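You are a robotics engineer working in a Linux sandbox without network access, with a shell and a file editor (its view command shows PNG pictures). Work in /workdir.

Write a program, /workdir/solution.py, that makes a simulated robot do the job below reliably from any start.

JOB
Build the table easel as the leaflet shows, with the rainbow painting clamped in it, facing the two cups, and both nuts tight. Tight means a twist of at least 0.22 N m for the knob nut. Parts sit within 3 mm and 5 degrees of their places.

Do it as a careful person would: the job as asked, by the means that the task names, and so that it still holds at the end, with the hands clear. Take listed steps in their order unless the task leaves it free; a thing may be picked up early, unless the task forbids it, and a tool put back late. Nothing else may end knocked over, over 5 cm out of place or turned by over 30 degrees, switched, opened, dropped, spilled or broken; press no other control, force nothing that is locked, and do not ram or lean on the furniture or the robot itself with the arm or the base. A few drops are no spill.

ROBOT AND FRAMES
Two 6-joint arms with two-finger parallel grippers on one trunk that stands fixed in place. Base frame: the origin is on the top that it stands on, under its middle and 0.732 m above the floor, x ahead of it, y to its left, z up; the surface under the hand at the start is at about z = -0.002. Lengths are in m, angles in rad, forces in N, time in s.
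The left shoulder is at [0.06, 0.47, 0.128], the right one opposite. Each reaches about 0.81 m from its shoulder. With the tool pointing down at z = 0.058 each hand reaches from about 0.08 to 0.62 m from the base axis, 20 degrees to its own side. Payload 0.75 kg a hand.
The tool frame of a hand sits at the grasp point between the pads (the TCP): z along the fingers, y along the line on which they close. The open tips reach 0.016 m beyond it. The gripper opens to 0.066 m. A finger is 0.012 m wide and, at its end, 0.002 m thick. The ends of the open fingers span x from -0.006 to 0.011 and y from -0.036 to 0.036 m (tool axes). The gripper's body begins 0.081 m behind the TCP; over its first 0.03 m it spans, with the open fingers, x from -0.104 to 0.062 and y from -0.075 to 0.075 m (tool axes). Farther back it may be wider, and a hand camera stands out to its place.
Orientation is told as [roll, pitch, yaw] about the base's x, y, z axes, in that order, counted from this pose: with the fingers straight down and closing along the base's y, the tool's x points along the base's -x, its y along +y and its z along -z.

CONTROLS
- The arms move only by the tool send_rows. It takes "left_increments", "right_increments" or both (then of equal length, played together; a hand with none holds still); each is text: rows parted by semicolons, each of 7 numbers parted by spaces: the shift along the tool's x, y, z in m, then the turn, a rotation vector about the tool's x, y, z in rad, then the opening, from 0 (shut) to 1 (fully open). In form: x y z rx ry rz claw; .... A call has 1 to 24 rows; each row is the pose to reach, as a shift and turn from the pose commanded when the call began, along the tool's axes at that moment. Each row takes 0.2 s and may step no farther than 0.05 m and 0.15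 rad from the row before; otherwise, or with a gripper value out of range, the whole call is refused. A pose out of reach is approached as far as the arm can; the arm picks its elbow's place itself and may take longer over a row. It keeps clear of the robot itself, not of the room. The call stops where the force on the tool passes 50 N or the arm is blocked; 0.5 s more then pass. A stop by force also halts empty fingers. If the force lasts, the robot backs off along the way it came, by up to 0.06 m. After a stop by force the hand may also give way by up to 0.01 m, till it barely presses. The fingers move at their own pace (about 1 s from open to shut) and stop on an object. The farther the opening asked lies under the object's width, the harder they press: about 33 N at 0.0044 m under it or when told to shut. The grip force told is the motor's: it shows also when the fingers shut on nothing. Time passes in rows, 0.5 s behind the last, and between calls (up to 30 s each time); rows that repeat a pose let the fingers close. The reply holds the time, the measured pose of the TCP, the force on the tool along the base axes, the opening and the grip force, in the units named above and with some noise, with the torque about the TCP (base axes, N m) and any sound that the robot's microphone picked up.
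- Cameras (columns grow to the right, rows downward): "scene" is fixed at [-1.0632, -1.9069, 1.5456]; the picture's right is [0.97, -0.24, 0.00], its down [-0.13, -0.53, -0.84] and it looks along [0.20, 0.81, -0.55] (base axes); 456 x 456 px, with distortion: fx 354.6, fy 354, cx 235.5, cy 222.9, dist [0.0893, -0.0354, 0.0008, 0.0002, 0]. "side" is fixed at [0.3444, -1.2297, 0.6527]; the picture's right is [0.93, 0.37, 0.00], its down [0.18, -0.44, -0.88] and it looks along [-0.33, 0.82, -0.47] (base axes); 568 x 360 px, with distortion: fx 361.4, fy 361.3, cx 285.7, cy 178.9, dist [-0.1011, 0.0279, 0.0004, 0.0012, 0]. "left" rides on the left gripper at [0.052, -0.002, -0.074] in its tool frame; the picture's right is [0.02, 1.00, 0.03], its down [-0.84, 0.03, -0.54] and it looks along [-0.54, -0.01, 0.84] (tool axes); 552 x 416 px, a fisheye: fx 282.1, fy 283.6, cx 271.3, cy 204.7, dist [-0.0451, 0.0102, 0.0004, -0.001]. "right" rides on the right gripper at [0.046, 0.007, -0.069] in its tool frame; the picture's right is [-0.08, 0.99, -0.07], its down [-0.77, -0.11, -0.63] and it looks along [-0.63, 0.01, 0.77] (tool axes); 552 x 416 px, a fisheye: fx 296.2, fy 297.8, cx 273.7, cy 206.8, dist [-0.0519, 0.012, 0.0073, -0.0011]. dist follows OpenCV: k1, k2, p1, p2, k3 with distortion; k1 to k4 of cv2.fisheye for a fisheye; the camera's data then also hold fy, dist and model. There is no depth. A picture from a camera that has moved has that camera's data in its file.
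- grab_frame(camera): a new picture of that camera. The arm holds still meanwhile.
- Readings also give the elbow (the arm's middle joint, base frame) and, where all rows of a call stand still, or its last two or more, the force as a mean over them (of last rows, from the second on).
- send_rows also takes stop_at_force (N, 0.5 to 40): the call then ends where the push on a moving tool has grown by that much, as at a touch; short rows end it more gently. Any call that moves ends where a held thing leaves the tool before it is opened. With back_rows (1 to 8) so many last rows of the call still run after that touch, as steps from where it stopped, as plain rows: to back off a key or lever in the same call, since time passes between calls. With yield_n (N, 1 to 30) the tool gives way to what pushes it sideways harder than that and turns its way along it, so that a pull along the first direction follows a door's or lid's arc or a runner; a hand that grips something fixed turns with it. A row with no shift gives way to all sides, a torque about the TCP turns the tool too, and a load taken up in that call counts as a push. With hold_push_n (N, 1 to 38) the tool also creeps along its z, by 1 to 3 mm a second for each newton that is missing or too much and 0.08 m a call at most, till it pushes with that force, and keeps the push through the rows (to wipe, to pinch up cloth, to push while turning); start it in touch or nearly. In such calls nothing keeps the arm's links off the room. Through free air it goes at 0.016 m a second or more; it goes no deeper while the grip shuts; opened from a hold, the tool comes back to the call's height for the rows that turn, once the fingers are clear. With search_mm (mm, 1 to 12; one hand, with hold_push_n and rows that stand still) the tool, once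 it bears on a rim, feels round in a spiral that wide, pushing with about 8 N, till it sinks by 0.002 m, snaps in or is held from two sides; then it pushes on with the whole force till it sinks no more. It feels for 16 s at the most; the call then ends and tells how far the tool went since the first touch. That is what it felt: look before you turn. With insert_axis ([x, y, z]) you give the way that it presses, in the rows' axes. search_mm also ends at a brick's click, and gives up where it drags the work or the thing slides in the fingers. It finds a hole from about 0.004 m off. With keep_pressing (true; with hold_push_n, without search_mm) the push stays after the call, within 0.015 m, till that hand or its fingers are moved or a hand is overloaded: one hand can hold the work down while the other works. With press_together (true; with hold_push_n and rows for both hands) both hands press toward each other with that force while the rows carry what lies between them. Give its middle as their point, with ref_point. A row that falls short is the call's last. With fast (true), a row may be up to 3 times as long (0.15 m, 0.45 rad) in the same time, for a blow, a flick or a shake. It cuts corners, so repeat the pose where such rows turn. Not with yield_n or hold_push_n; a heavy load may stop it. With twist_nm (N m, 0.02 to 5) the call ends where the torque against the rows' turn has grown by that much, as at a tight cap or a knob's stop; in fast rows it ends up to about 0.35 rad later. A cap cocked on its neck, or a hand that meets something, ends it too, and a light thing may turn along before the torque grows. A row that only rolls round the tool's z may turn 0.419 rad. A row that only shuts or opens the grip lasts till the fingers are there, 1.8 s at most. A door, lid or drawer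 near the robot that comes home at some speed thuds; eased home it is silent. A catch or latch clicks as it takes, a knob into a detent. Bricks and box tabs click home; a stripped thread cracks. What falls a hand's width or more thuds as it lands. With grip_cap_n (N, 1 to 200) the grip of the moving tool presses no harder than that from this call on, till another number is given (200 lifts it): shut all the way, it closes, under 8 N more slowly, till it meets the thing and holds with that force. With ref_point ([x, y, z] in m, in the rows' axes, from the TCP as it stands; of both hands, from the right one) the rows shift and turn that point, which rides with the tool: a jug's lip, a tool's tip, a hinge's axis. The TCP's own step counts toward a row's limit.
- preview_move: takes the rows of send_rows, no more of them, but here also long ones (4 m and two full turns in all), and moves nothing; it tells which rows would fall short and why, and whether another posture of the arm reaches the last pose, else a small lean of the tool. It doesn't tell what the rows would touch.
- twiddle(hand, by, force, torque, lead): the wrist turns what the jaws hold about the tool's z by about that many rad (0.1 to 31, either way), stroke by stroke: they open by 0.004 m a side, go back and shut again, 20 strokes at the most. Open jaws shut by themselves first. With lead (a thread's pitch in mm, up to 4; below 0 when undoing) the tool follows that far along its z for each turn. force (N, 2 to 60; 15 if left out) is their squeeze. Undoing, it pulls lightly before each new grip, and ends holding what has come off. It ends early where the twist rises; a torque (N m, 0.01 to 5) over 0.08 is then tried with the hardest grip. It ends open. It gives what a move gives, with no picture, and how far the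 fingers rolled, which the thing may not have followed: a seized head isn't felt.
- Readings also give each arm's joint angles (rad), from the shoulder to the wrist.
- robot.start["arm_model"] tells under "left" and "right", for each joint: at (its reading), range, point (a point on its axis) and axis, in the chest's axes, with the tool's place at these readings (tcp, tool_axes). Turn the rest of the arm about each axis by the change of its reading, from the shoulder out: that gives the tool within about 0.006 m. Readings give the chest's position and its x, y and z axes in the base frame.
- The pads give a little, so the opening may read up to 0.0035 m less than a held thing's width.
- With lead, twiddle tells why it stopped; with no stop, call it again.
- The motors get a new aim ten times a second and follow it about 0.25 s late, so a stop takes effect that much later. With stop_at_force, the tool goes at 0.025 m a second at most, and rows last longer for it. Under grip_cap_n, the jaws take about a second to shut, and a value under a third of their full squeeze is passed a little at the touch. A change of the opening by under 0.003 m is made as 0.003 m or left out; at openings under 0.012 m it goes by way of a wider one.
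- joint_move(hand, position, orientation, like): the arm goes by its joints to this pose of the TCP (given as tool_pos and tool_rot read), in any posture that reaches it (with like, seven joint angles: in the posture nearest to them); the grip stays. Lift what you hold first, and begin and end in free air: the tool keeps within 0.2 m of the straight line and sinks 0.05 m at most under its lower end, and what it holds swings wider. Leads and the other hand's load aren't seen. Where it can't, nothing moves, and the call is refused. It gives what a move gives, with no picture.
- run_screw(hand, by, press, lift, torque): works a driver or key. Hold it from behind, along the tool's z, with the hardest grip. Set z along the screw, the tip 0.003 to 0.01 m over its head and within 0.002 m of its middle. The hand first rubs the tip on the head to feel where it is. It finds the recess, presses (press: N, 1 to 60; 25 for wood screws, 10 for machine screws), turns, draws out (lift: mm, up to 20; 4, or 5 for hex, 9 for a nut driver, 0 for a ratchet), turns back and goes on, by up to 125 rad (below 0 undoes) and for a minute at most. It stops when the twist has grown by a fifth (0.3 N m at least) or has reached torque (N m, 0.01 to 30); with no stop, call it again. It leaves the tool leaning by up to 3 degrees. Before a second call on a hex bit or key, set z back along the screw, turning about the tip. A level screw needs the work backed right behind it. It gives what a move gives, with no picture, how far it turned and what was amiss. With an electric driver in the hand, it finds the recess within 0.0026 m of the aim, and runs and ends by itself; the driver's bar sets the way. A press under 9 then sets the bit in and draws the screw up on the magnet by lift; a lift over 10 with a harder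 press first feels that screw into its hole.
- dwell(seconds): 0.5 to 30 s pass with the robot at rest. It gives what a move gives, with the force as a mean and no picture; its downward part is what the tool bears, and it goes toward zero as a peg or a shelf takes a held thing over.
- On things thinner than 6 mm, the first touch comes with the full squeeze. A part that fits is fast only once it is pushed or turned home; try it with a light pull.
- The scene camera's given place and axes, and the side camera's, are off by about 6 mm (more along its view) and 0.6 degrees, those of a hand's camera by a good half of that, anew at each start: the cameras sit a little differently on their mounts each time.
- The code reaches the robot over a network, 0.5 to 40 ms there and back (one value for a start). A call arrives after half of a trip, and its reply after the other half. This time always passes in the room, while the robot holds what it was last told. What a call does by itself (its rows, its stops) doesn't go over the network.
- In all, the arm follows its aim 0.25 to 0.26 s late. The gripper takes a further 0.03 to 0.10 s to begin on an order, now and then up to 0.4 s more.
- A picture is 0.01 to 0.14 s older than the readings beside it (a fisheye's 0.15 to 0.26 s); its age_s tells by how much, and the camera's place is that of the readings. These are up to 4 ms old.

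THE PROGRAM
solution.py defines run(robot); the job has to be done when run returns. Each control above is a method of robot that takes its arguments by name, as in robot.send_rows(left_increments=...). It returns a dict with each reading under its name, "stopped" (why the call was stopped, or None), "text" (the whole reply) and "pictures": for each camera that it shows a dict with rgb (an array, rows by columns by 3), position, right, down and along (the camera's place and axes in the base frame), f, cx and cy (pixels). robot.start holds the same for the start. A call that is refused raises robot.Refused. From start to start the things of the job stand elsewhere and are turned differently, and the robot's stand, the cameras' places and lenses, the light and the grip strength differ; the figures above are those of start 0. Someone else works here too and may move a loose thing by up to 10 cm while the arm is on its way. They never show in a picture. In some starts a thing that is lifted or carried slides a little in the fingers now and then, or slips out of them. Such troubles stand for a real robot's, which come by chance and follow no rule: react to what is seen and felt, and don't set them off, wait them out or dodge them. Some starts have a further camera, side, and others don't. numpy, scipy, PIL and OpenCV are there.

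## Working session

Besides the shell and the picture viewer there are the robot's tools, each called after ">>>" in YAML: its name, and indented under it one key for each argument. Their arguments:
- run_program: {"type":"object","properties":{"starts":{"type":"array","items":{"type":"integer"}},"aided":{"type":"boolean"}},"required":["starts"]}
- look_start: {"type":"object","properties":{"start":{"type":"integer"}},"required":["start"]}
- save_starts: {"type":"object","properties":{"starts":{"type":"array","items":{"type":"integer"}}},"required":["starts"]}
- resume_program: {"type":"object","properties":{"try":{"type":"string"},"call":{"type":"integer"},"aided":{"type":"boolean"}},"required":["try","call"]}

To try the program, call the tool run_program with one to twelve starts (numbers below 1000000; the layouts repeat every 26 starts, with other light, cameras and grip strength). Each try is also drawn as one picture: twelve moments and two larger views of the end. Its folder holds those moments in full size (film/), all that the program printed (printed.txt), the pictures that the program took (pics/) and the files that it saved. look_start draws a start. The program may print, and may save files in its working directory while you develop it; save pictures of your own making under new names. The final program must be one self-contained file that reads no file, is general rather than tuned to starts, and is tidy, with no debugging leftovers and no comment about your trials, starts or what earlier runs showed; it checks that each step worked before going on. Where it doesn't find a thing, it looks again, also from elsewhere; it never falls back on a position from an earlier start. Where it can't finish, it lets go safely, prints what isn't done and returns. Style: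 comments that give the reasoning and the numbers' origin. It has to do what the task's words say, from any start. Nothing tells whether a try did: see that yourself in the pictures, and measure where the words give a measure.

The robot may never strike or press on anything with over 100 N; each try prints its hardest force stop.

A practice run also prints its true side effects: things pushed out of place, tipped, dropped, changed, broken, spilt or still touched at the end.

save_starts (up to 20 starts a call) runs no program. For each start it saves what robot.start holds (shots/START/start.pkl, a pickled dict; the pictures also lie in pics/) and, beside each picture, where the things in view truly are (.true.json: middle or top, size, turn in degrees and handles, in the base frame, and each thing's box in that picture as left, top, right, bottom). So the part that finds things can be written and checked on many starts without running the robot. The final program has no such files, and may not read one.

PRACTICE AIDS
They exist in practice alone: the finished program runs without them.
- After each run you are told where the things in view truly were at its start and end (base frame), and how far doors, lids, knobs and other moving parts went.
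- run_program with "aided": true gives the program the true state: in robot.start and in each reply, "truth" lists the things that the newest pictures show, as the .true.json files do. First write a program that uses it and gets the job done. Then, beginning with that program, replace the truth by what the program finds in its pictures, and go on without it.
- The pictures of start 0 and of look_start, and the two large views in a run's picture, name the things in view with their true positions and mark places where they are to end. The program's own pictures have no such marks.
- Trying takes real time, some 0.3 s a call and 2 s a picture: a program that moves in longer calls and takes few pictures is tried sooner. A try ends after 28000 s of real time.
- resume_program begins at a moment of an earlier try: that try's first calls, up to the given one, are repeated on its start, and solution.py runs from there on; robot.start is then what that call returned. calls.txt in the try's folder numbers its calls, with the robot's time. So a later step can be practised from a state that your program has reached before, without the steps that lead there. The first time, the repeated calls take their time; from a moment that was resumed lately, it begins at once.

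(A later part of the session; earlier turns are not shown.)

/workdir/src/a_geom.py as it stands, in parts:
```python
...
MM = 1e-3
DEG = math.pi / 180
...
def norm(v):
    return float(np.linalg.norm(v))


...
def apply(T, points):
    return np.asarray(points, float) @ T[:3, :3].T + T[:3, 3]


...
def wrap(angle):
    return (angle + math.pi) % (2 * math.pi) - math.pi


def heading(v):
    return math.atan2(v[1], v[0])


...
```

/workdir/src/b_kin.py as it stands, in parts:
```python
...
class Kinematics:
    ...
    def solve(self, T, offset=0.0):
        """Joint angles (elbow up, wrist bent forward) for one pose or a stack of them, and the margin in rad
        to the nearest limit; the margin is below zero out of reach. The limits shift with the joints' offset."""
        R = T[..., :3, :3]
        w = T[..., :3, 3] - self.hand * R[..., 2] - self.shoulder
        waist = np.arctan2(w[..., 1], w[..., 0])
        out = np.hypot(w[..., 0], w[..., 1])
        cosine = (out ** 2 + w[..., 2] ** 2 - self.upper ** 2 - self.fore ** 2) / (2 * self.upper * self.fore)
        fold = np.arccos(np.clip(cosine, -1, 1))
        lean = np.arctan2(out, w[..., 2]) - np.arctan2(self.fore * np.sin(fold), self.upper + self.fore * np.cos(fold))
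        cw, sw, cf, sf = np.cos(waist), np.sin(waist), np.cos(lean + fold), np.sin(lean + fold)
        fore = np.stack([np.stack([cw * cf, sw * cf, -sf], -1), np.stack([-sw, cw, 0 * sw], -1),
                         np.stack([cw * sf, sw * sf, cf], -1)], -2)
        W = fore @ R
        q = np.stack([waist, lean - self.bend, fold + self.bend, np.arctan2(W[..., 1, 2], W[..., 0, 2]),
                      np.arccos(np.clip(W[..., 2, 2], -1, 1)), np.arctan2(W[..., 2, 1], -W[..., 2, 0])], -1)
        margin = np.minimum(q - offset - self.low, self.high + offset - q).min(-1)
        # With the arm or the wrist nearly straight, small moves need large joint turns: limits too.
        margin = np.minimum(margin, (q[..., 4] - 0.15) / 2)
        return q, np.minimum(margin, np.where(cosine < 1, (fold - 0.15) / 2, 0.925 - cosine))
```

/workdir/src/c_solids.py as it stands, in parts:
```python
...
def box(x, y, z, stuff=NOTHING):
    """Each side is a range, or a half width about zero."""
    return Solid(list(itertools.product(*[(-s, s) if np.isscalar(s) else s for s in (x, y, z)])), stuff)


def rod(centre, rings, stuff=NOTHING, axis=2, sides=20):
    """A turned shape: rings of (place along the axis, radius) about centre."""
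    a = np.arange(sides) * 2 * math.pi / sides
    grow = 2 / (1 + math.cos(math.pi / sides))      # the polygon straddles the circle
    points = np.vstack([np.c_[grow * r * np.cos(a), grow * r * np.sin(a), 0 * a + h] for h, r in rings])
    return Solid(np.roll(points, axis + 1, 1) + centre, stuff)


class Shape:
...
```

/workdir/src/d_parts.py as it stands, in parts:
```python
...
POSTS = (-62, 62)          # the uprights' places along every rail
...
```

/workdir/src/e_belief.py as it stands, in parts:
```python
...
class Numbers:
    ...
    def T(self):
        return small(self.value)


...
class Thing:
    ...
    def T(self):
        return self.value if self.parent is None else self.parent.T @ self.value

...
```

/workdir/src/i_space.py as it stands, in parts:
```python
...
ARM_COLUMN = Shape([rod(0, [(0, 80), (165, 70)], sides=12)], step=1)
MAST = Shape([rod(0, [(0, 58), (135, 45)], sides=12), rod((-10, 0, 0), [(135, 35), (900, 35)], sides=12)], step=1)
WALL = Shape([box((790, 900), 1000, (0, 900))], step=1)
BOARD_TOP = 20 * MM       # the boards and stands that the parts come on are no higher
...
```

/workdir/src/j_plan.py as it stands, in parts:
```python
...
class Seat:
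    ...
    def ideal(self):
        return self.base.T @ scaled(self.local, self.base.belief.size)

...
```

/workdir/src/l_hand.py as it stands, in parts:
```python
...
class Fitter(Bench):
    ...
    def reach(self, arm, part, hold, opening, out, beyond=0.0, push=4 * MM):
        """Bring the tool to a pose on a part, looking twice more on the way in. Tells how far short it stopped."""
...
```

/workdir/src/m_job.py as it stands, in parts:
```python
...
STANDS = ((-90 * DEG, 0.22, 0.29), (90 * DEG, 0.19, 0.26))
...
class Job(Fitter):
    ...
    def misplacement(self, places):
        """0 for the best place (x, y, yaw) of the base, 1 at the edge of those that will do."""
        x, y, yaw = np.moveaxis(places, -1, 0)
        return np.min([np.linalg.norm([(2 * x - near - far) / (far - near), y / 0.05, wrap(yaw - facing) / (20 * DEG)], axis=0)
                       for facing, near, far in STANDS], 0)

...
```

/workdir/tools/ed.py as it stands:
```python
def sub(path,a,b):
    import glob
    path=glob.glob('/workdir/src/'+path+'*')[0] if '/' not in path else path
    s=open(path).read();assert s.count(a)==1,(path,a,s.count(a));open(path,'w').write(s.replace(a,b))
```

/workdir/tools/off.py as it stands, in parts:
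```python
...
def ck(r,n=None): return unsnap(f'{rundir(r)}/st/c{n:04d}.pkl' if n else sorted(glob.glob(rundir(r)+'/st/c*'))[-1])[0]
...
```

```bash
cd /workdir && cat src/k_look.py src/l_hand.py
```

```text
# ----------------------------------------------------------------------------
# Moving about and looking
# ----------------------------------------------------------------------------

PAIRS = ("upright", "nut", "cup", "peg")
AT_REST = ((0.1, 0.05), (3, 3))       # mm and degrees by which a part may have moved: hardly, or by a nudge
PARKED = -20       # degrees: turned outward, an arm is out of the other's way
# Inward turn, reach, height, tilt and roll of the first pictures: a near ring and a far one. The hands
# stay as high as they start, and roll so that the fingers don't hide the same things each time.
SURVEY = ([(inward, 0.2, 0.28, -20, roll) for inward, roll in ((-35, 0), (10, 20), (50, -20), (92, 0))]
          + [(inward, 0.33, 0.29, -3, roll) for inward, roll in ((80, 20), (55, -20), (28, 20), (0, -20), (-28, 0))])


class Bench:
    """The robot at its table, and all that it knows of what lies there."""

    def __init__(self, robot):
        self.belief, self.ground, self.random = Belief(), Ground(), np.random.default_rng(0)
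        self.arms = [Arm(robot, self.belief, side) for side in ("left", "right")]
        self.arms[1].other, self.arms[0].other = self.arms
        self.parts = [Part(self.belief, kind) for kind in KINDS.values() for _ in range(1 + (kind.name in PAIRS))]
        self.base = self.parts[0]
        self.belief.fixed = [Body(shape, shift(*arm.kin.shoulder[:2])) for arm in self.arms for shape in (ARM_PLATE, ARM_COLUMN)]
        self.belief.fixed += [Body(MAST, np.eye(4)), Body(WALL, np.eye(4))]

    def try_to_go(self, arm, posture):
        arm.regain_aim()
        for margin in (20 * MM, 12 * MM, 5 * MM):
            path = Space(arm, self.ground).path(arm.posture, posture, margin, self.random)
            if path:
                arm.trim = np.zeros(6)
                arm.follow(path, 0.7 if arm.load else 1)
                return True
        return False

    def go(self, arm, posture):
        if not self.try_to_go(arm, posture):
            raise Trouble(f"the {arm.side} arm finds no clear way")

    def park(self, arm):
        if travel(arm.posture, arm.above(PARKED)) > 0.1:
            self.go(arm, arm.above(PARKED))

    def view(self, points, distance, arms=None, **wishes):
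        """A picture of these points, taken by the nearer free hand that can get at them; None if neither can."""
        free = arms or [arm for arm in self.arms if not arm.load]
        for farther, arm in itertools.product((1, 1.3, 1.7, 2.3), sorted(free, key=lambda a: norm(points.mean(0) - a.kin.shoulder))):
            space = Space(arm, self.ground, other_arm=bool(arm.other.load))
            for posture in space.viewpoints(points, farther * distance, self.random, **wishes)[:1]:
                if not arm.other.load:
                    self.park(arm.other)
                if self.try_to_go(arm, posture):
                    if arm.opening < OPEN:
                        arm.grip(OPEN)
                    return arm.picture()
        LOG("no view")
        return None

    def track(self, picture, part, slack=AT_REST):
        """Fit a part where it is thought to be; failing that, allow for ever more movement (mm, degrees).

        Tells how well it fits, or None if the picture shows too little of it.
        """
        before, best = self.belief.save(), (0, None)
        for i, (mm, degrees) in enumerate(slack):
            part.may_have_moved(mm, degrees)
            fit = Fit(picture, part)
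            if fit.count < 12 and i == 0:
                return None
            # The least movement that explains the picture is the likeliest.
            quality = fit.quality and fit.quality * fit.colour_match() - 0.04 * i - 0.1 * max(0, norm(fit.x) - 4)
            LOG("  fit", part.name, mm, fit.count, round(quality, 2), round(norm(fit.x), 1), level=2)
            if quality > best[0]:
                fit.accept()
                best = quality, self.belief.save()
            self.belief.restore(before)
            if quality > 0.8:
                break
        if best[0] > 0.5:
            self.belief.restore(best[1])
        return best[0]

    def review(self, picture, but=()):
        """Fit the parts nearby: they tell where the camera is. A loose one that is missing is sought round its place."""
        for part in self.parts:
            if part.known and part not in but and part is not picture.arm.other.load and prominence(picture, part.body) > 0.5:
                quality = self.track(picture, part, AT_REST[:1 if part.seat else 2])
                if quality is not None and quality < 0.35 and part.parent is None and prominence(picture, part.body) > 2:
                    middle = part.body.middle[:2]
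                    part.missed = not self.detect(part, [picture], middle - 0.13, middle + 0.13, 0.66)
                    LOG("missing", part.name, round(quality, 2), part.missed, (part.body.middle[:2] - middle) * 1e3)

    def unsettle(self):
        """After the easel has been touched, its parts may be anywhere within their play."""
        self.base.may_have_moved(1, 0.7)
        for part in self.parts:
            if part.seat and part.parent is part.seat:
                part.seat.expect(max(part.seat.offset()[0], 0) if part.seat.thread or not part.seat.checked else 0)

    def detect(self, part, pictures, low=BENCH[0], high=BENCH[1], least=0.58):
        chart = Chart(pictures, np.maximum(low, BENCH[0]), np.minimum(high, BENCH[1]))
        candidates = [c for rest in part.kind.rests for c in chart.candidates(rest, self.belief.size, 8)]
        return choose(part, sorted(candidates, key=lambda c: -c[0])[:12], pictures, least=least)

    def survey(self):
        """Find everything, and learn the arms' errors from seeing the same parts in many postures."""
        for arm in self.arms:
            self.park(arm)
        pictures = []
        for arm in self.arms:
            for place in SURVEY:
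                self.go(arm, arm.above(*place))
                pictures.append(arm.picture())
            learn_camera(arm, pictures[-len(SURVEY):])
        # Till the errors are known the pictures disagree by centimetres, so the base is sought in each alone.
        rest, unlearnt = self.base.kind.rests[0], self.belief.cov.copy()
        candidates = [c for picture in pictures for c in Chart([picture], *BENCH, 6 * MM).candidates(rest, 1, 2)]
        if not choose(self.base, sorted(candidates, key=lambda c: -c[0])[:8], pictures, mm=30):
            raise Trouble("the base is nowhere to be seen")
        # That first step was too large for a linear filter: keep where it led, but learn the certainty anew.
        self.belief.cov = unlearnt
        rest.put(self.base, self.base.T, 30, 8)
        examine(self.base, pictures, 10)
        self.belief.fixed += find_leaflets(pictures)
        for part in self.parts[1:]:
            self.detect(part, pictures)
        self.ground.update(pictures, self.belief.bodies())
        for arm in self.arms:
            eyes = []
            for _ in range(4):
                picture = self.view(self.base.body.world(BASE.sparse), 0.22, [arm], unlike=eyes)
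                if picture:
                    self.review(picture)
                    eyes.append(picture.eye)

    def inspect(self, part):
        """Look at a loose part from close by. If it has been moved, or was never found, search for it."""
        part.missed, middle = False, part.body.middle
        picture = part.known and self.view(part.body.world(part.shape.sparse), 0.1 + part.shape.radius, elevation=(45, 85))
        if picture:
            self.review(picture, but=[part])
            # From afar a part's two ends can be mixed up, so other poses get their chance too.
            quality = self.track(picture, part) or 0
            if self.detect(part, [picture], middle[:2] - 0.06, middle[:2] + 0.06, max(0.6, quality + 0.04)) or quality > 0.6:
                return
            LOG("lost", part.name, quality)
        self.search(part)

    def search(self, part):
        """Look round where the part was last, then all over the table."""
        places = [np.array([x, y, 0]) for y in np.linspace(-0.56, 0.56, 6) for x in (0.13, 0.35, 0.57)]
        last = part.body.middle * [1, 1, 0]
        places = [last] * 3 * part.known + sorted(places, key=lambda place: norm(place - last))
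        part.known, pictures = False, []
        for place in places:
            patch = place + 0.1 * np.array([[x, y, 0.2] for x in (-1, 0, 1) for y in (-1, 0, 1)])
            picture = self.view(patch, 0.24, elevation=(50, 88), unlike=[p.eye for p in pictures[-2:]])
            if picture:
                pictures = pictures[-2:] + [picture]
                self.review(picture)
                if self.detect(part, pictures, place[:2] - 0.25, place[:2] + 0.25):
                    return
        raise Trouble(f"a {part.name} is nowhere to be seen")


# ----------------------------------------------------------------------------
# Taking, setting down and fitting parts
# ----------------------------------------------------------------------------

IN_HAND = ((0.7, 0.7), (5, 8), (8, 30))      # mm and degrees by which a held part may have slid


class Fitter(Bench):
    setbacks = 0       # how often the step in hand has failed

    def handling(self, part, *custom):
        """After a setback the costs are shaken up, so that the same thing isn't tried again and again."""
        handling = Handling(part, self.arms, self.ground, *custom)
        handling.holding += self.random.uniform(0, 0.5 * min(self.setbacks, 4), handling.holding.shape)
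        return handling

    def reach(self, arm, part, hold, opening, out, beyond=0.0, push=4 * MM):
        """Bring the tool to a pose on a part, looking twice more on the way in. Tells how far short it stopped."""
        self.park(arm.other)
        arm.grip(opening)
        self.go(arm, arm.postures(moved(part.T @ hold, STANDOFF * out))[0])
        for _ in range(2):
            picture = arm.picture()
            self.review(picture, but=[part])
            quality = self.track(picture, part, AT_REST[:1 if part.seat else 2])
            if quality is not None and quality < 0.4 and not part.seat:
                raise Trouble(f"the {part.name} is no longer where it was")
            start = moved(part.T @ hold, STANDOFF * out)
            if max(arm.miss(start, [PAD], out)) > 2 * MM:
                arm.settle(start, -out, [PAD], 1 * MM)
        arm.release = opening
        return STANDOFF - arm.glide(start, -out, STANDOFF + beyond, 8 * MM, push)

    def pinch(self, part, arm, grasp):
        size = self.belief.size
        hold = part.kind.grasps(size)[grasp]
        LOG("take", arm.side, part.name, part.kind.pads[grasp][:3, 3] * 1e3, hold[:3, 2], hold[:3, 0])
        if self.reach(arm, part, hold, part.kind.openings(size)[grasp], withdrawal(part.T @ hold)) < 3 * MM:
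            arm.shut()
        LOG("gone", gap(part.T @ hold, arm.T) * 1e3, "width", round(arm.width * 1e3, 1))
        # The pads give by up to 3.5 mm.
        if not -4.5 * MM < arm.width - part.kind.widths[grasp] * size < 1 * MM:
            raise Trouble(f"the fingers didn't close on the {part.name}")

    def take(self, part, arm, grasp):
        """Pinch a part and count it as the hand's load. Closing centres it between the pads and squares it to them."""
        self.pinch(part, arm, grasp)
        pad = scaled(part.kind.pads[grasp], self.belief.size)
        actual = pad @ small(gap(np.eye(4), inv(part.T @ pad) @ arm.T @ shift(*PAD)) * [1, 0, 1, 0, 1, 0])
        part.put(arm.T @ shift(*PAD) @ inv(actual), spread((1.5, 0.3, 1.5), (1.5, 2, 1), actual), arm)
        arm.load = part

    def pick_up(self, handling, costs):
        """Lift a part off the table by the cheapest grasp. Tells the arm."""
        arm, grasp = handling.best(costs)
        self.take(handling.part, arm, grasp)
        arm.straight(moved(arm.T, 1.5 * STANDOFF * Z))
        self.check_hold(arm)
        return arm

    def check_hold(self, arm, picture=None):
        picture = picture or arm.picture()
        self.review(picture, but=[arm.load])
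        return self.track(picture, arm.load, IN_HAND)

    def let_go(self, arm):
        """Open the hand and draw it back."""
        opening, arm.load, arm.release = arm.release, None, None
        arm.wish = arm.posture      # take the push off first, or the hand would spring forward
        arm.grip(opening)
        arm.straight(moved(arm.T, STANDOFF * withdrawal(arm.T)), 0.2)

    def set_down(self, arm, T):
        part = arm.load
        self.go(arm, arm.postures(moved(T, 1.5 * STANDOFF * Z) @ inv(part.value))[0])
        self.check_hold(arm)
        start = moved(T, 10 * MM * Z) @ inv(part.value)
        arm.settle(start, -Z, [PAD], 2 * MM)
        arm.glide(start, -Z, 11 * MM, 4 * MM, push=3 * MM)
        Rest(part.shape, T[2, :3]).put(part, T, 3, 3)
        self.let_go(arm)

    def put_aside(self, arm):
        """Set down what the hand holds, however it holds it."""
        self.park(arm.other)
        handling = self.handling(arm.load, arm.load.kind.alike @ inv(arm.load.value), arm.release)
        handling.holding[self.arms.index(arm.other)] = np.inf
        spot, costs = handling.stopover(self.random)
        self.set_down(handling.best(costs)[0], spot)

    def fetch(self, seats):
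        """Take up the part, with the grasp, that suits one of these seats best. Tells the arm and the seat."""
        kind = seats[0].kind
        loose = [part for part in self.parts if part.kind is kind and not part.seat]
        if not any(part.known for part in loose):
            self.search(loose[0])
        # Of two alike parts, the one farther in goes first, and to the seat that is farther from the other one.
        known = sorted((part for part in loose if part.known), key=lambda part: abs(part.T[1, 3]))
        part = known[self.setbacks // 2 % len(known)]
        seat = max(seats, key=lambda seat: sum(norm(gap(seat.T, other.T)[:3]) for other in known if other is not part))
        for _ in range(5):
            self.inspect(part)
            handling = self.handling(part)
            here = handling.on_table(part.T) + handling.holding
            finish = handling.in_seat(seat).min(0)
            spot, by_table = handling.stopover(self.random, here, finish)
            LOG("fetch", part.name, "direct", (here + finish).min(), "by table", by_table.min(), "here", here.min(), "finish", finish.min())
            if (here + finish).min() < by_table.min():
                return self.pick_up(handling, here + finish), seat
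            self.set_down(self.pick_up(handling, by_table), spot)
        raise Trouble(f"no grasp of the {part.name} suits its place")

    def doubt(self, part, seat):
        """How unsure it is, across the way in, where a held part's guides are against what they are to meet."""
        across, doubts = np.eye(3) - np.outer(seat.way, seat.way), []
        for point, host in zip(seat.guides(seat.before(seat.depth)), [host.part for host in seat.hosts] or [self.base]):
            A = across @ twists(shift(*-point))[:3] @ (part.jacobian() - host.jacobian())
            doubts.append(math.sqrt(np.trace(A @ self.belief.cov @ A.T)))
        return max(doubts)

    def watch(self, arm, seat, eyes):
        """Have the other hand look at the held part and its seat together: then the arms' errors drop out."""
        mouth = seat.guides(seat.before(seat.depth))
        points = (mouth[:, None] + 14 * MM * np.vstack([np.eye(3), -np.eye(3)])).reshape(-1, 3)
        picture = self.view(points, 0.11 + norm(mouth[-1] - mouth[0]) / 3, elevation=(5, 70), unlike=eyes[-2:]) or arm.picture()
        eyes.append(picture.eye)
        self.check_hold(arm, picture)

    def carry(self, arm, seat):
        """Bring the held part before its seat, in that one of its alike poses which suits the arm best."""
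        part, space = arm.load, Space(arm, self.ground, but=[arm.load], other_arm=False)
        stages = np.array([seat.before(back) for back in np.linspace(0, seat.depth + STANDOFF, 6)])
        postures, margin = arm.postures(stages[:, None] @ part.kind.alike @ inv(part.value))
        # The balls that stand for the hand are up to 2 mm stouter than it is.
        gaps = np.min([space.clearance(stage, arm.release, reaching_in=True) for stage in postures], 0) + 2 * MM
        costs = strain(margin.min(0) + 0.03) + np.where(gaps > 0, 2 * MM / (abs(gaps) + 0.2 * MM), np.inf)
        if not np.isfinite(costs.min()):
            raise Trouble(f"as it is held now, the {part.name} can't be put in")
        part.relabel(inv(part.kind.alike[costs.argmin()]))
        self.go(arm, postures[-1, costs.argmin()])

    def insert(self, arm, seat):
        """Put the held part into its seat. Where it meets an edge on the way, back off and look again."""
        def tool(back, aside=0.0):
            return moved(seat.before(back), aside * self.base.T[:3, 1]) @ inv(part.value)

        self.carry(arm, seat)
        part, eyes, run_up = arm.load, [], 5 * MM
        for _ in range(6):
            self.check_hold(arm)
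            for look in range(5):
                guides = seat.guides(part.value)
                across, along = arm.miss(tool(seat.depth + run_up), guides, seat.way)
                LOG("insert miss", round(across * 1e3, 1), round(along * 1e3, 1), "doubt", round(self.doubt(part, seat) * 1e3, 2))
                if self.base.missed:
                    self.inspect(self.base)
                    across = np.inf
                if across > 15 * MM:
                    self.park(arm.other)
                    self.carry(arm, seat)
                    guides = seat.guides(part.value)
                if across > 0.7 * MM or along > 3 * MM:
                    arm.settle(tool(seat.depth + run_up), seat.way, guides, (0.5 if look else 1.5) * MM)
                if look and across < 3 * MM and self.doubt(part, seat) < (0.4 + 0.15 * look) * MM:
                    break
                self.watch(arm, seat, eyes)
            for end, aside in seat.narrows * self.belief.size:
                gone = arm.glide(tool(seat.depth, aside), seat.way, end, 3 * MM, push=6 * MM)
                LOG("entered", round(gone * 1e3, 1), "of", round(end * 1e3, 1))
                if gone < end - 1 * MM:
                    break
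            else:
                part.seat, seat.part, seat.checked = seat, part, False
                arm.glide(tool(0, aside / 2), seat.way, 1 * MM, 8 * MM)
                LOG("short", np.array(seat.offset()) * 1e3)
                return self.leave(arm)
            LOG("blocked at", gap(seat.before(seat.depth), part.T) * 1e3, DEV['reply'][arm.side + '_contact_force'], arm.other.picture() and '')
            arm.straight(tool(seat.depth + run_up), 0.1)
            self.unsettle()
        raise Trouble(f"the {part.name} doesn't go in")

    def leave(self, arm):
        """Let go of a part that has gone in."""
        arm.load.seat.expect(max(arm.load.seat.offset()[0], 0))
        self.unsettle()
        self.let_go(arm)

    def press(self, seat):
        """Push a peg home with the shut fingertips."""
        end = PEG.low[2] * self.belief.size * Z
        tools = np.array([pose(rot(a * Z) @ rot(lean * DEG * X), end - 3 * MM * Z) @ roll @ shift(*-TIP)
                          for a in np.arange(16) * math.pi / 8 for lean in (20, 35, 50) for roll in ring(2)])
        handling = self.handling(seat.part, tools)
        arm, k = handling.best(handling.at([seat.part.T], [-STANDOFF * seat.way])[0] + handling.holding)
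        LOG("press", arm.side, tools[k][:3, 2])
        # The tips start 3 mm off the peg, and go on to 2.5 mm beyond where it should end, as the upright yields.
        self.reach(arm, seat.part, tools[k], 0.0, -seat.way, seat.offset()[0] + 5.5 * MM, push=7 * MM)
        arm.straight(moved(arm.T, -6 * MM * seat.way), 0.1)
        self.let_go(arm)
        seat.expect(0)
        self.unsettle()
```

```bash
cd /workdir && cat src/m_job.py; cat tools/hooks.py exp/j1.py tools/build.py
```

```text
# ----------------------------------------------------------------------------
# The job
# ----------------------------------------------------------------------------

FOOTPRINT = Shape([box(100, (-112, 70), (0, BEAM_TOP))], step=12 * MM)
# Where the beam should stand for both hands to reach every seat (m ahead of the robot), going by the
# grasp planner: with the cups toward the robot, and with the cups away from it.
STANDS = ((-90 * DEG, 0.22, 0.29), (90 * DEG, 0.19, 0.26))
STROKE = 5.4       # rad: the range of the hand's roll, less a margin


class Job(Fitter):

    def __init__(self, robot):
        super().__init__(robot)
        self.steps = leaflet_steps(self.base)
        self.seats = [seat for seats in self.steps.values() for seat in seats]
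        self.plan = [("find the parts", self.survey), ("bring the base within reach", self.place_base)]
        for name in self.steps:
            self.plan.append((f"fit the {name}" + "s" * (name in PAIRS), partial(self.complete, name)))
        self.plan += [("check the finished easel", self.last_check), ("clear the hands", self.stand_clear)]

    def misplacement(self, places):
        """0 for the best place (x, y, yaw) of the base, 1 at the edge of those that will do."""
        x, y, yaw = np.moveaxis(places, -1, 0)
        return np.min([np.linalg.norm([(2 * x - near - far) / (far - near), y / 0.05, wrap(yaw - facing) / (20 * DEG)], axis=0)
                       for facing, near, far in STANDS], 0)

    def base_route(self):
        """Poses through which to slide the base to a good place, past the boards and as few parts as can be."""
        chart, size, base = self.ground.chart, self.belief.size, self.base
        points = np.dstack([chart.grid, np.full(chart.grid.shape[:2], 10 * MM)])
        fixed = np.min([self.ground.clutter] + [body.distance(points) for body in self.belief.fixed], 0)
        fixed -= ndimage.distance_transform_edt(fixed <= 0) * chart.cell
        loose = [part for part in self.parts[1:] if part.known and not part.seat]
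        layers = [fixed] + [part.body.distance(points * [1, 1, 0] + part.body.middle * Z) for part in loose]
        rim = FOOTPRINT.points[FOOTPRINT.points[:, 2] == 0] @ [size, size * 1j, 0]
        now = np.r_[base.T[:2, 3], heading(base.T[:3, 0])]

        def along(routes):
            corners = np.concatenate([np.tile(now, (len(routes), 1, 1)), routes.reshape(-1, 3, 3)], 1)
            return np.concatenate([np.linspace(corners[:, i], corners[:, i + 1], 7, axis=1) for i in range(3)], 1)

        def cost(routes):
            places = along(routes)
            swept = (places[..., :2] @ [1, 1j])[..., None] + rim * np.exp(1j * places[..., 2:])
            cells = np.stack([swept.real, swept.imag], -1)
            gaps = np.array([chart.read(layer, cells).min(2) for layer in layers])
            lack = np.maximum(np.minimum(gaps[:, :, :1] - 2 * MM, 12 * MM) - gaps, 0).max(2)
            length = abs(np.diff(swept, axis=1)).max(2).sum(1)
            return lack[0] / (3 * MM) + (lack[1:] > 0).sum(0) + 2 * self.misplacement(places[:, -1]) ** 2 + 3 * length, lack

        facing, near, far = self.random.choice(STANDS, 1500).T
        ends = np.c_[self.random.uniform(near, far), 0 * near, now[2] + wrap(facing - now[2])]
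        shares = np.sort(np.c_[self.random.uniform(size=(len(ends), 3, 2)), np.ones((len(ends), 3, 1))]).transpose(0, 2, 1)
        routes = (now + shares * (ends - now)[:, None]).reshape(-1, 9)
        route = seek(lambda routes: cost(routes)[0], routes, [0.04, 0.04, 0.2] * 2 + [0.02, 0.02, 0.1], self.random)
        LOG("route", now, route, cost(route[None])[0], cost(route[None])[1].ravel() * 1e3)
        return ([shift(x, y) @ turn(yaw * Z) for x, y, yaw in along(route[None])[0]],
                [part for part, lack in zip(loose, cost(route[None])[1][1:, 0]) if lack > 0])

    def place_base(self):
        """The tops of the uprights are within both hands' reach only with the base near the robot and square to it."""
        for _ in range(12):
            if self.misplacement(np.r_[self.base.T[:2, 3], heading(self.base.T[:3, 0])]) < 1.2:
                return
            route, in_the_way = self.base_route()
            if in_the_way:
                self.inspect(in_the_way[0])
                handling = self.handling(in_the_way[0])
                spot, costs = handling.stopover(self.random, handling.on_table(handling.part.T) + handling.holding,
                                                keep_out=[Body(FOOTPRINT, T, 1.3 * self.belief.size) for T in route[::2]])
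                self.set_down(self.pick_up(handling, costs), spot)
            else:
                self.slide_base(route)
        raise Trouble("the base can't be brought within reach")

    def slide_base(self, route):
        """Slide the base by a side rail, as far along the route as one grasp allows."""
        handling = self.handling(self.base)
        costs = np.maximum.accumulate(handling.at(route, [0 * Z]) + handling.slant(route) + handling.holding)
        last = max(np.isfinite(costs.min((1, 2))).sum() - 1, 1)
        arm, grasp = handling.best(costs[last])
        self.take(self.base, arm, grasp)
        hold = inv(route[0]) @ arm.T
        arm.follow(arm.postures(np.array(route[:last + 1]) @ hold)[0], 0.25)
        self.base.kind.rests[0].put(self.base, route[last], 6, 4)
        self.let_go(arm)
        self.inspect(self.base)

    def look_at(self, seat, eyes):
        """Measure a fitted part: at home if it is to be seen there, else along the way in. Tells whether it was seen."""
        part, last = seat.part, max(seat.offset()[0], 0)
        points = Body(part.shape, seat.before(last / 2), self.belief.size).world(part.shape.sparse)
        end_on = [points.mean(0) - seat.way] * 3      # from there it wouldn't show how far in the part is
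        picture = self.view(points, 0.09 + part.shape.radius + last / 2, elevation=(3, 65), unlike=eyes[-2:] + end_on)
        if not picture:
            raise Trouble(f"no hand finds a place to look at the {part.name} from")
        eyes.append(picture.eye)
        self.review(picture, but=[part])
        before, best = self.belief.save(), (0.5, None)
        for back in [seat.thread, last, *np.linspace(0, seat.depth, 3 + int(seat.depth / (12 * MM)))]:
            seat.expect(back)
            quality = self.track(picture, part) or 0
            if quality > best[0]:
                best = quality + 0.08, self.belief.save()
            self.belief.restore(before)
            if quality > 0.65:
                break
        self.belief.restore(best[1] or before)
        LOG("look_at", part.name, round(best[0] - 0.08, 2), np.array(seat.offset()) * [1e3, 1e3, 1 / DEG], TRUE(seat))
        return best[1] is not None

    def check(self, seat):
        """Make sure that a part sits within the 3 mm and 5 degrees allowed, less what the measurement may err."""
        part, eyes, sightings = seat.part, [], 0
        for look in range(4):
            if self.look_at(seat, eyes):
                sightings += 1
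                short, across, turned = seat.offset()
                if part.name == "peg" and short > (1 + 0.5 * look) * MM:
                    self.press(seat)
                elif short < seat.thread + 2.4 * MM and across < 2.6 * MM and turned < 4.5 * DEG or part.name == "peg":
                    seat.checked = True
                    return
            if look == 1:
                self.inspect(self.base)
                self.unsettle()
        later = [other for other in self.seats[self.seats.index(seat):] if other.part and other.kind is not seat.kind]
        if later or seat.strokes:
            raise Trouble(f"the {part.name} is built in, but isn't in its place")
        if sightings > 1:
            return self.refit(seat)
        part.fall()
        part.seat = seat.part = None
        raise Trouble(f"the {part.name} isn't in its place")

    def refit(self, seat):
        """Take a part that sits askew or short of home, draw it out and put it in again."""
        part, handling = seat.part, self.handling(seat.part)
        arm, grasp = handling.best(handling.at([part.T], [0 * Z])[0] + handling.in_seat(seat)[0] + handling.holding)
        self.take(part, arm, grasp)
        arm.glide(seat.before(0) @ inv(part.value), -seat.way, seat.depth + 10 * MM, 8 * MM, push=8 * MM)
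        if seat.offset()[0] < seat.depth:
            raise Trouble(f"the {part.name} doesn't come out")
        part.seat = seat.part = None
        self.unsettle()
        self.insert(arm, seat)

    def hold_base(self, arm):
        handling = self.handling(self.base)
        handling.holding[self.arms.index(arm.other)] = np.inf
        self.pinch(self.base, *handling.best(handling.at([self.base.T], [0 * Z])[0] + handling.holding))
        self.unsettle()

    def tighten(self, seat):
        """Turn a nut by some strokes. The first six run it down, in a grip too light to harm the thread.

        Then the other hand holds the base, or the easel would turn along, and they go on in twos, firmly.
        """
        def tool(up):
            # At this height the tips hold the nut all the way down and still clear the head rail by 5 mm.
            T = pose(TOOL_DOWN, seat.before(14 * MM + up)[:3, 3])
            return T @ turn((-STROKE / 2 - arm.postures(T)[0][5]) * Z)

        arm, firmly = min(self.arms, key=lambda arm: norm(seat.T[:3, 3] - arm.kin.shoulder)), seat.strokes >= 6
        if seat.strokes > 24:
            raise Trouble("the nut doesn't get tight")
        (self.hold_base if firmly else self.park)(arm.other)
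        arm.grip(56 * MM)
        self.go(arm, arm.postures(tool(STANDOFF))[0])
        for _ in range(2 if firmly else 6 - seat.strokes):
            self.review(arm.picture())
            arm.release = arm.opening
            arm.settle(tool(0), -Z, [PAD], 1 * MM)
            seat.strokes += 1
            if firmly:
                over = self.pull_tight(arm)
                seat.thread, seat.checked = seat.thread * (not over), not over
            else:
                arm.shut(6)
                over = arm.roll(STROKE, twist_nm=0.15)["stopped"]
                seat.strokes = 6 if over else seat.strokes
            LOG("stroke", seat.strokes, round(arm.q[5], 2), round(arm.width * 1e3, 1), gap(seat.T, arm.T)[:3] * 1e3, TRUE(seat))
            arm.wish = arm.posture
            arm.grip(arm.release)
            arm.straight(moved(arm.T, 15 * MM * Z))
            arm.release = None
            seat.expect(max(seat.thread - seat.strokes * STROKE / (2 * math.pi) * PITCH * MM, 0))
            self.unsettle()
            arm.regain_aim()
            if not seat.thread:
                break
            arm.follow([arm.postures(tool(STANDOFF))[0]], 1.1)
            if over:
                break
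        if firmly:
            self.let_go(arm.other)

    def pull_tight(self, arm):
        """One firm stroke, step by step. Tells whether the nut got tight in it.

        The hand's roll tells the twist, less what the joint's own friction shows when it turns empty.
        """
        def twist(angle):
            return arm.roll(angle)[arm.side + "_torque"][2]

        friction, twists = np.mean([twist(0.05) for _ in range(4)]), np.zeros(1)
        arm.shut()
        # Once the nut is down the twist grows by 0.6 N m a rad. It is read to 0.025: three times over 0.3 is no chance.
        while arm.wish[5] < STROKE / 2 - 0.1 and arm.width > 22 * MM:
            twists = np.append(twists, twist(0.3 if twists[-1] < 0.1 else 0.07) - friction)
            LOG("  pull", round(friction, 2), twists[-1:], round(arm.width * 1e3, 1), level=2)
            if sum(twists[-5:] > 0.3) > 2 or twists[-1] > 0.45:
                return True
        return False

    def complete(self, name):
        """Do one step of the leaflet, or what is left of it."""
        seats = self.steps[name]
        for _ in range(40):
            unchecked = [seat for seat in self.seats if seat.part and not seat.checked]
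            empty = [seat for seat in self.seats[:self.seats.index(seats[-1]) + 1] if not seat.part]
            slack = [seat for seat in seats if seat.thread]
            if self.base.missed:
                self.inspect(self.base)
            elif unchecked:
                self.check(unchecked[-1])
            elif empty or slack:
                MARK(name)
                if empty:
                    self.insert(*self.fetch([seat for seat in empty if seat.kind is empty[0].kind]))
                else:
                    self.tighten(slack[0])
                # The pegs sit loosely, and walk outward whenever the frame is handled.
                for seat in self.steps["peg"]:
                    seat.checked &= name in ("peg", "cup")
            else:
                return
        raise Trouble(f"the {name} doesn't stay in its place")

    def last_check(self):
        for seat in self.steps["peg"]:
            self.press(seat)
        for seat in self.seats:
            seat.checked = False
        self.complete("cup")

    def stand_clear(self):
        for arm in self.arms:
            self.park(arm)

    def free_hands(self):
        """After a setback: leave a part that has gone in where it is, and set any other one down."""
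        for arm in self.arms:
            part = arm.load
            if part is self.base:
                part.kind.rests[0].put(part, shift(*part.T[:2, 3]) @ turn(heading(part.T[:3, 0]) * Z), 6, 4)
                part.missed = True
            elif part and part.seat:
                self.leave(arm)
            elif part:
                arm.shut()
                self.put_aside(arm)
            if arm.release is not None:
                self.let_go(arm)

    def work(self):
        """Go through the plan. A step that fails is taken up again where it stands, eight times at the most."""
        while self.plan and self.setbacks < 8:
            name, step = self.plan[0]
            try:
                self.free_hands()
                MARK(name)
                step()
                self.plan, self.setbacks = self.plan[1:], 0
            except Trouble as trouble:
                print(f"Setback ({name}): {trouble}.")
                LOG("TROUBLE", trouble)
                self.setbacks += 1


def run(robot):
    job = Job(robot)
    job.work()
    undone = [name for name, _ in job.plan[:-1]]
    if job.plan:
        job.plan, job.setbacks = job.plan[-1:], 0
        job.work()
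    print("Not done: " + ", ".join(undone) + "." if undone else "The easel is built and both nuts are tight.")
# ---- development hooks (not part of the final program)
import resource,pickle,os,sys,time,traceback,io
np.set_printoptions(precision=2,suppress=True,linewidth=200)
DEV=dict(calls=0,pic=0,t0=time.time(),log=None,truth={},pending=None,clock=0)
def LOG(*a,level=1):
    if DEV['log'] is None: DEV['log']=open('log.txt','w')
    print('%d|%4d'%(level,DEV['calls']),*a,file=DEV['log'],flush=True)
    if level==0: print(*a)
class Proxy:
    def __init__(s,r): s.r=r;s.start=r.start;s.Refused=r.Refused
    def __getattr__(s,n):
        def f(**k):
            DEV['calls']+=1;o=getattr(s.r,n)(**k);DEV['reply']=o if 'left_width' in o else DEV.get('reply');DEV['clock']=o.get('clock',DEV['clock'])
            if n=='grab_frame': DEV['truth']=o.get('truth') or []
            elif n!='preview_move':
                x=[l for l in o['text'].split('\n') if 'joints allow' not in l and not l.startswith(('left_','right_','chest','clock','truth','stops so far')) and l.strip()]
                if x: LOG('SAID',n,x,o['stopped'])
            return o
        return f
def _globals():
    G={id(v):k for k,v in globals().items() if isinstance(v,Shape)};G.update({id(v):'KINDS[%r]'%k for k,v in KINDS.items()});return G
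def snapshot(obj,path):
    G=_globals()
    class P(pickle.Pickler):
        def persistent_id(s,o):
            if isinstance(o,Proxy): return 'DEV["robot"]'
            if isinstance(o,type) and globals().get(o.__name__) is o: return o.__name__
            return G.get(id(o))
    P(open(path,'wb')).dump(obj)
def unsnap(path):
    class U(pickle.Unpickler):
        def persistent_load(s,k): return eval(k)
    return U(open(path,'rb')).load()
def flush_pic():
    """Save the last picture with the state after it was used."""
    if DEV['pending']:
        n,p,tr=DEV['pending'];DEV['pending']=None;job=DEV['job'];rgb,g=p.rgb,job.ground
        p=copy.copy(p);p.rgb,job.ground=rgb.astype(np.uint8),None
        for k in('sight','tones','ink','edges'): vars(p).pop(k,None)
        snapshot((p,job,tr),'st/p%03d.pkl'%n);job.ground=g
_pic,_call=Arm.picture,Arm.call
def picture(s):
    flush_pic();p=_pic(s);DEV['pic']+=1;LOG('PIC',DEV['pic'],s.side);DEV['pending']=(DEV['pic'],p,DEV['truth']);return p
def call(s,*a,**k): flush_pic();return _call(s,*a,**k)
Arm.picture,Arm.call=picture,call
def mark(name):
    job=DEV['job'];flush_pic();job.ground.chart.pictures=[]
    snapshot((job,DEV['calls'],DEV['pic']),'st/c%04d.pkl'%DEV['calls']);LOG('MARK',name,'real',round(time.time()-DEV['t0']),'cpu',round(time.process_time()),'clock',DEV['clock'],'rss',resource.getrusage(0).ru_maxrss//1024)
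def begin(robot):
    os.makedirs('st',exist_ok=True);DEV['robot']=Proxy(robot);DEV['reply']=robot.start
    if RESUME and robot.start.get('clock',1)>0: DEV['job'],DEV['calls'],DEV['pic']=min(map(unsnap,RESUME),key=lambda s:sum(norm(a.q-a.kin.from_reading(robot.start[a.side+'_joint angles'])) for a in s[0].arms))
    else: DEV['job']=Job(DEV['robot'])
    return DEV['job']
RESUME=None
MARK=mark
NAMES={'base':'easel base','peg':'ledge peg','painting':'rainbow painting','nut':'knob nut','cup':'steel cup'}
def TRUE(seat):
    """True offset (easel axes, mm) of the seat's part from its place, and its tilt, where the truth shows it."""
    for t in DEV['truth']:
        if t['name']=='easel base': DEV['base']=t
    b=DEV.get('base');c=[t for t in DEV['truth'] if t['name']==NAMES.get(seat.kind.name,seat.kind.name)]
    if not b or not c: return ''
    s=b['size'][0]/.2;R=rot(b['yaw']*DEG*Z);o=[((np.array(t['centre'])-b['centre'])@R+BASE.middle*s-apply(seat.local,seat.kind.shape.middle)*s)*1e3 for t in c]
    k=np.argmin([norm(v) for v in o]);return 'TRUE %s tilt %s'%(o[k].round(1),c[k].get('tilt'))

# Tries run side by side in little memory: one at a time does the survey's large computation.
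import fcntl,ctypes
_choose,_view=choose,Bench.view
def choose(thing,c,pictures,**k):
    if len(pictures)>10 and not DEV.get('lock'): DEV['lock']=open('/workdir/tmp/lock%d'%(os.getpid()%2),'w');fcntl.flock(DEV['lock'],fcntl.LOCK_EX)
    return _choose(thing,c,pictures,**k)
def view(s,*a,**k):
    if DEV.get('lock'):
        flush_pic()
        for p in s.ground.chart.pictures: vars(p).clear()
        Picture.likeness.cache_clear();Picture.edge_distance.cache_clear();DEV.pop('lock').close()
    ctypes.CDLL('libc.so.6').malloc_trim(0);return _view(s,*a,**k)
Bench.view=view
def run(robot):
    job=begin(robot)
    try:
        job.work();mark('end');print([n for n,_ in job.plan][:1],DEV['calls'])
    except Exception: LOG(traceback.format_exc()[-500:],level=0)
    flush_pic()
#!/usr/bin/env python3
"""build.py final | dev [extra.py ...]"""
import sys,glob,re,py_compile
s=''.join(open(f).read() for f in sorted(glob.glob('/workdir/src/*.py')))
if sys.argv[1]=='final':
    s=''.join(l for l in s.splitlines(True) if not re.match(r'\s*(LOG|MARK)\(',l))
    assert 'LOG(' not in s
else:
    s+=''.join('\n\n'+open(f).read() for f in sys.argv[2:])
open('/workdir/solution.py','w').write(s);py_compile.compile('/workdir/solution.py',doraise=True);print(len(s.splitlines()),'lines')
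```

```bash
cd /workdir && cat tools/off.py tools/py tools/lq tools/res tools/ed.py; cat > tmp/q1.py <<'E'
from off import *
job=ck('042_start6',780)
job=job[0] if isinstance(job,tuple) else job
k=job.arms[0].kin;print(k.upper,k.fore,k.hand,k.shoulder,k.low,k.high,job.belief.size,job.belief.stand.value,job.base.T)
E
tools/py tmp/q1.py
```

```text
"""Offline access to dev runs: from off import *; job=ck('016_start9',151); show('016_start9',[43,44])"""
import sys,glob,os;sys.path.insert(0,'/workdir/tools')
exec(open('/workdir/tools/dev.py').read())
class Fake:
    Refused=Exception
    def preview_move(s,**k): return {'text':''}
DEV={'robot':Fake()}
def rundir(r): return sorted(glob.glob(f'/workdir/runs/{r}*'))[-1]
def unsnap(path):
    class U(pickle.Unpickler):
        def persistent_load(s,k): return eval(k)
    return U(open(path,'rb')).load()
def ck(r,n=None): return unsnap(f'{rundir(r)}/st/c{n:04d}.pkl' if n else sorted(glob.glob(rundir(r)+'/st/c*'))[-1])[0]
def pic(r,n):
    p,job,tr=unsnap(f'{rundir(r)}/st/p{n:03d}.pkl');p.rgb=p.rgb.astype(np.float32)
    if glob.glob(rundir(r)+'/st/c*'): job.ground=ck(r).ground
    return p,job,tr
def show(r,ns,cols=2,f=1.5,raw=False,crop=None):
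    ims=[]
    for n in ns:
        p,job,tr=pic(r,n)
        im=cv2.resize(p.rgb.astype(np.uint8),None,fx=f,fy=f,interpolation=cv2.INTER_CUBIC) if raw else overlay(p,job.belief,f,mask=False)
        if crop: im=im[::-1,::-1][int(crop[1]*f):int(crop[3]*f),int(crop[0]*f):int(crop[2]*f)][::-1,::-1]
        ims.append(im)
    sheet(ims,min(cols,len(ims)),labels=list(ns))
if __name__=='__main__':
    a=sys.argv;show(a[1],eval('list(%s)'%a[2]) if 'range' in a[2] else [int(x) for x in a[2].split(',')],**eval('dict(%s)'%(a[3] if len(a)>3 else '')))
#!/bin/bash
export OMP_NUM_THREADS=1 OPENBLAS_NUM_THREADS=1 PYTHONPATH=$PYTHONPATH:/workdir/tools
exec python3 "$@"
#!/bin/bash
# lq RUN from to [level] : compact log without pictures/settles
/workdir/tools/lg "$@" | grep -vE "PIC|settle|insert miss|MARK" | sed -E 's/([0-9]\.[0-9]{2})[0-9]+/\1/g; s/  +/ /g' | cut -c1-160
#!/bin/bash
# res "RUN:CALL RUN:CALL ..." [exp] : build a dev program that resumes from whichever of these checkpoints matches the joints
echo -n "RESUME=[" > /workdir/tmp/resume.py
for x in $1; do d=$(ls -d /workdir/runs/${x%:*}* | head -1); f=$(printf "%s/st/c%04d.pkl" $d ${x#*:}); ls $f >/dev/null; echo -n "'$f'," >> /workdir/tmp/resume.py; done
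echo "]" >> /workdir/tmp/resume.py
python3 /workdir/tools/build.py dev /workdir/tools/hooks.py /workdir/tmp/resume.py ${2:-/workdir/exp/j1.py}
def sub(path,a,b):
    import glob
    path=glob.glob('/workdir/src/'+path+'*')[0] if '/' not in path else path
    s=open(path).read();assert s.count(a)==1,(path,a,s.count(a));open(path,'w').write(s.replace(a,b))
0.30590451124493084 0.30001943270395004 0.1997499937421776 [0.06 0.47 0.13] [-3.05 -1.82  0.03 -3.05 -1.83 -3.05] [3.05 1.22 3.11 3.05 2.2  3.05] 1.0568125340469632 [ 0.    0.    0.01  0.   -0.    0.  ] [[ 0.12  0.99  0.    0.29]
 [-0.99  0.12  0.    0.02]
 [ 0.   -0.    1.    0.  ]
 [ 0.    0.    0.    1.  ]]
```

```bash
cd /workdir && cat > tmp/e1.py <<'E'
from ed import sub
sub('b_',"""        fold = np.arccos(np.clip(cosine, -1, 1))
""","""        fold = np.arccos(np.clip(cosine, -1, 0.98))       # stretched right out, the elbow could flip over
""")
sub('b_',"np.where(cosine < 1, (fold - 0.15) / 2, 0.925 - cosine))","np.where(cosine < 0.98, (fold - 0.15) / 2, 2.5 * (0.99 - cosine)))")
sub('i_',"""MAST = Shape([rod(0, [(0, 58), (135, 45)], sides=12), rod((-10, 0, 0), [(135, 35), (900, 35)], sides=12)], step=1)
""","""MAST = Shape([rod(0, [(0, 58), (135, 45)], sides=12), rod((-10, 0, 0), [(135, 35), (900, 35)], sides=12),
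              box((-600, -20), 60, (0, 900))], step=1)      # the robot lets no hand pass behind it
""")
sub('m_',"""        return np.min([np.linalg.norm([(2 * x - near - far) / (far - near), y / 0.05, wrap(yaw - facing) / (20 * DEG)], axis=0)
                       for facing, near, far in STANDS], 0)
""","""        off = np.min([np.linalg.norm([(2 * x - near - far) / (far - near), y / 0.05, wrap(yaw - facing) / (20 * DEG)], axis=0)
                      for facing, near, far in STANDS], 0)
        # A hand has to point straight down from 35 mm over its nut, which with a large kit takes all its reach.
        kin, post = self.arms[0].kin, POSTS[1] * MM * self.belief.size
        rise = self.steps["nut"][0].ideal[2, 3] + 35 * MM + kin.hand - apply(self.belief.stand.T, kin.shoulder)[2]
        out = np.hypot(x + post * abs(np.cos(yaw)) - kin.shoulder[0], abs(y) - post * abs(np.sin(yaw)) + kin.shoulder[1])
        return np.maximum(off, 1.4 + (np.hypot(out, rise) - kin.upper - kin.fore) / (20 * MM))
""")
E
tools/py tmp/e1.py; cat > tmp/q1.py <<'E'
from off import *
for r in ('042_start6','042_start7','042_start9','042_start11','042_start14','038_start2','038_start3'):
  try:
    job=ck(r);p=np.r_[job.base.T[:2,3],heading(job.base.T[:3,0])];print(r,round(job.belief.size,3),p,job.misplacement(p))
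  except Exception as e: print(r,e)
E
tools/py tmp/q1.py; python3 tools/build.py dev tools/hooks.py exp/j1.py; df -h /workdir | tail -1; du -sh runs
```

```text
042_start6 1.054 [ 0.29  0.01 -1.47] 1.2747694155891178
042_start7 0.923 [ 0.25 -0.01 -1.7 ] 0.44989169808050633
042_start9 1.011 [0.24 0.01 1.58] 0.3338695704131353
042_start11 0.96 [ 0.26 -0.02 -1.48] 0.5705613408008079
042_start14 0.954 [ 0.26 -0.01 -1.59] 0.30546775424922745
038_start2 1.03 [ 0.28 -0.02 -1.55] 0.9031927813280258
038_start3 1.025 [0.25 0.02 1.7 ] 0.9531743659597351
2528 lines
/dev/vda        252G  6.9G   75G   9% /
5.2G	runs
```

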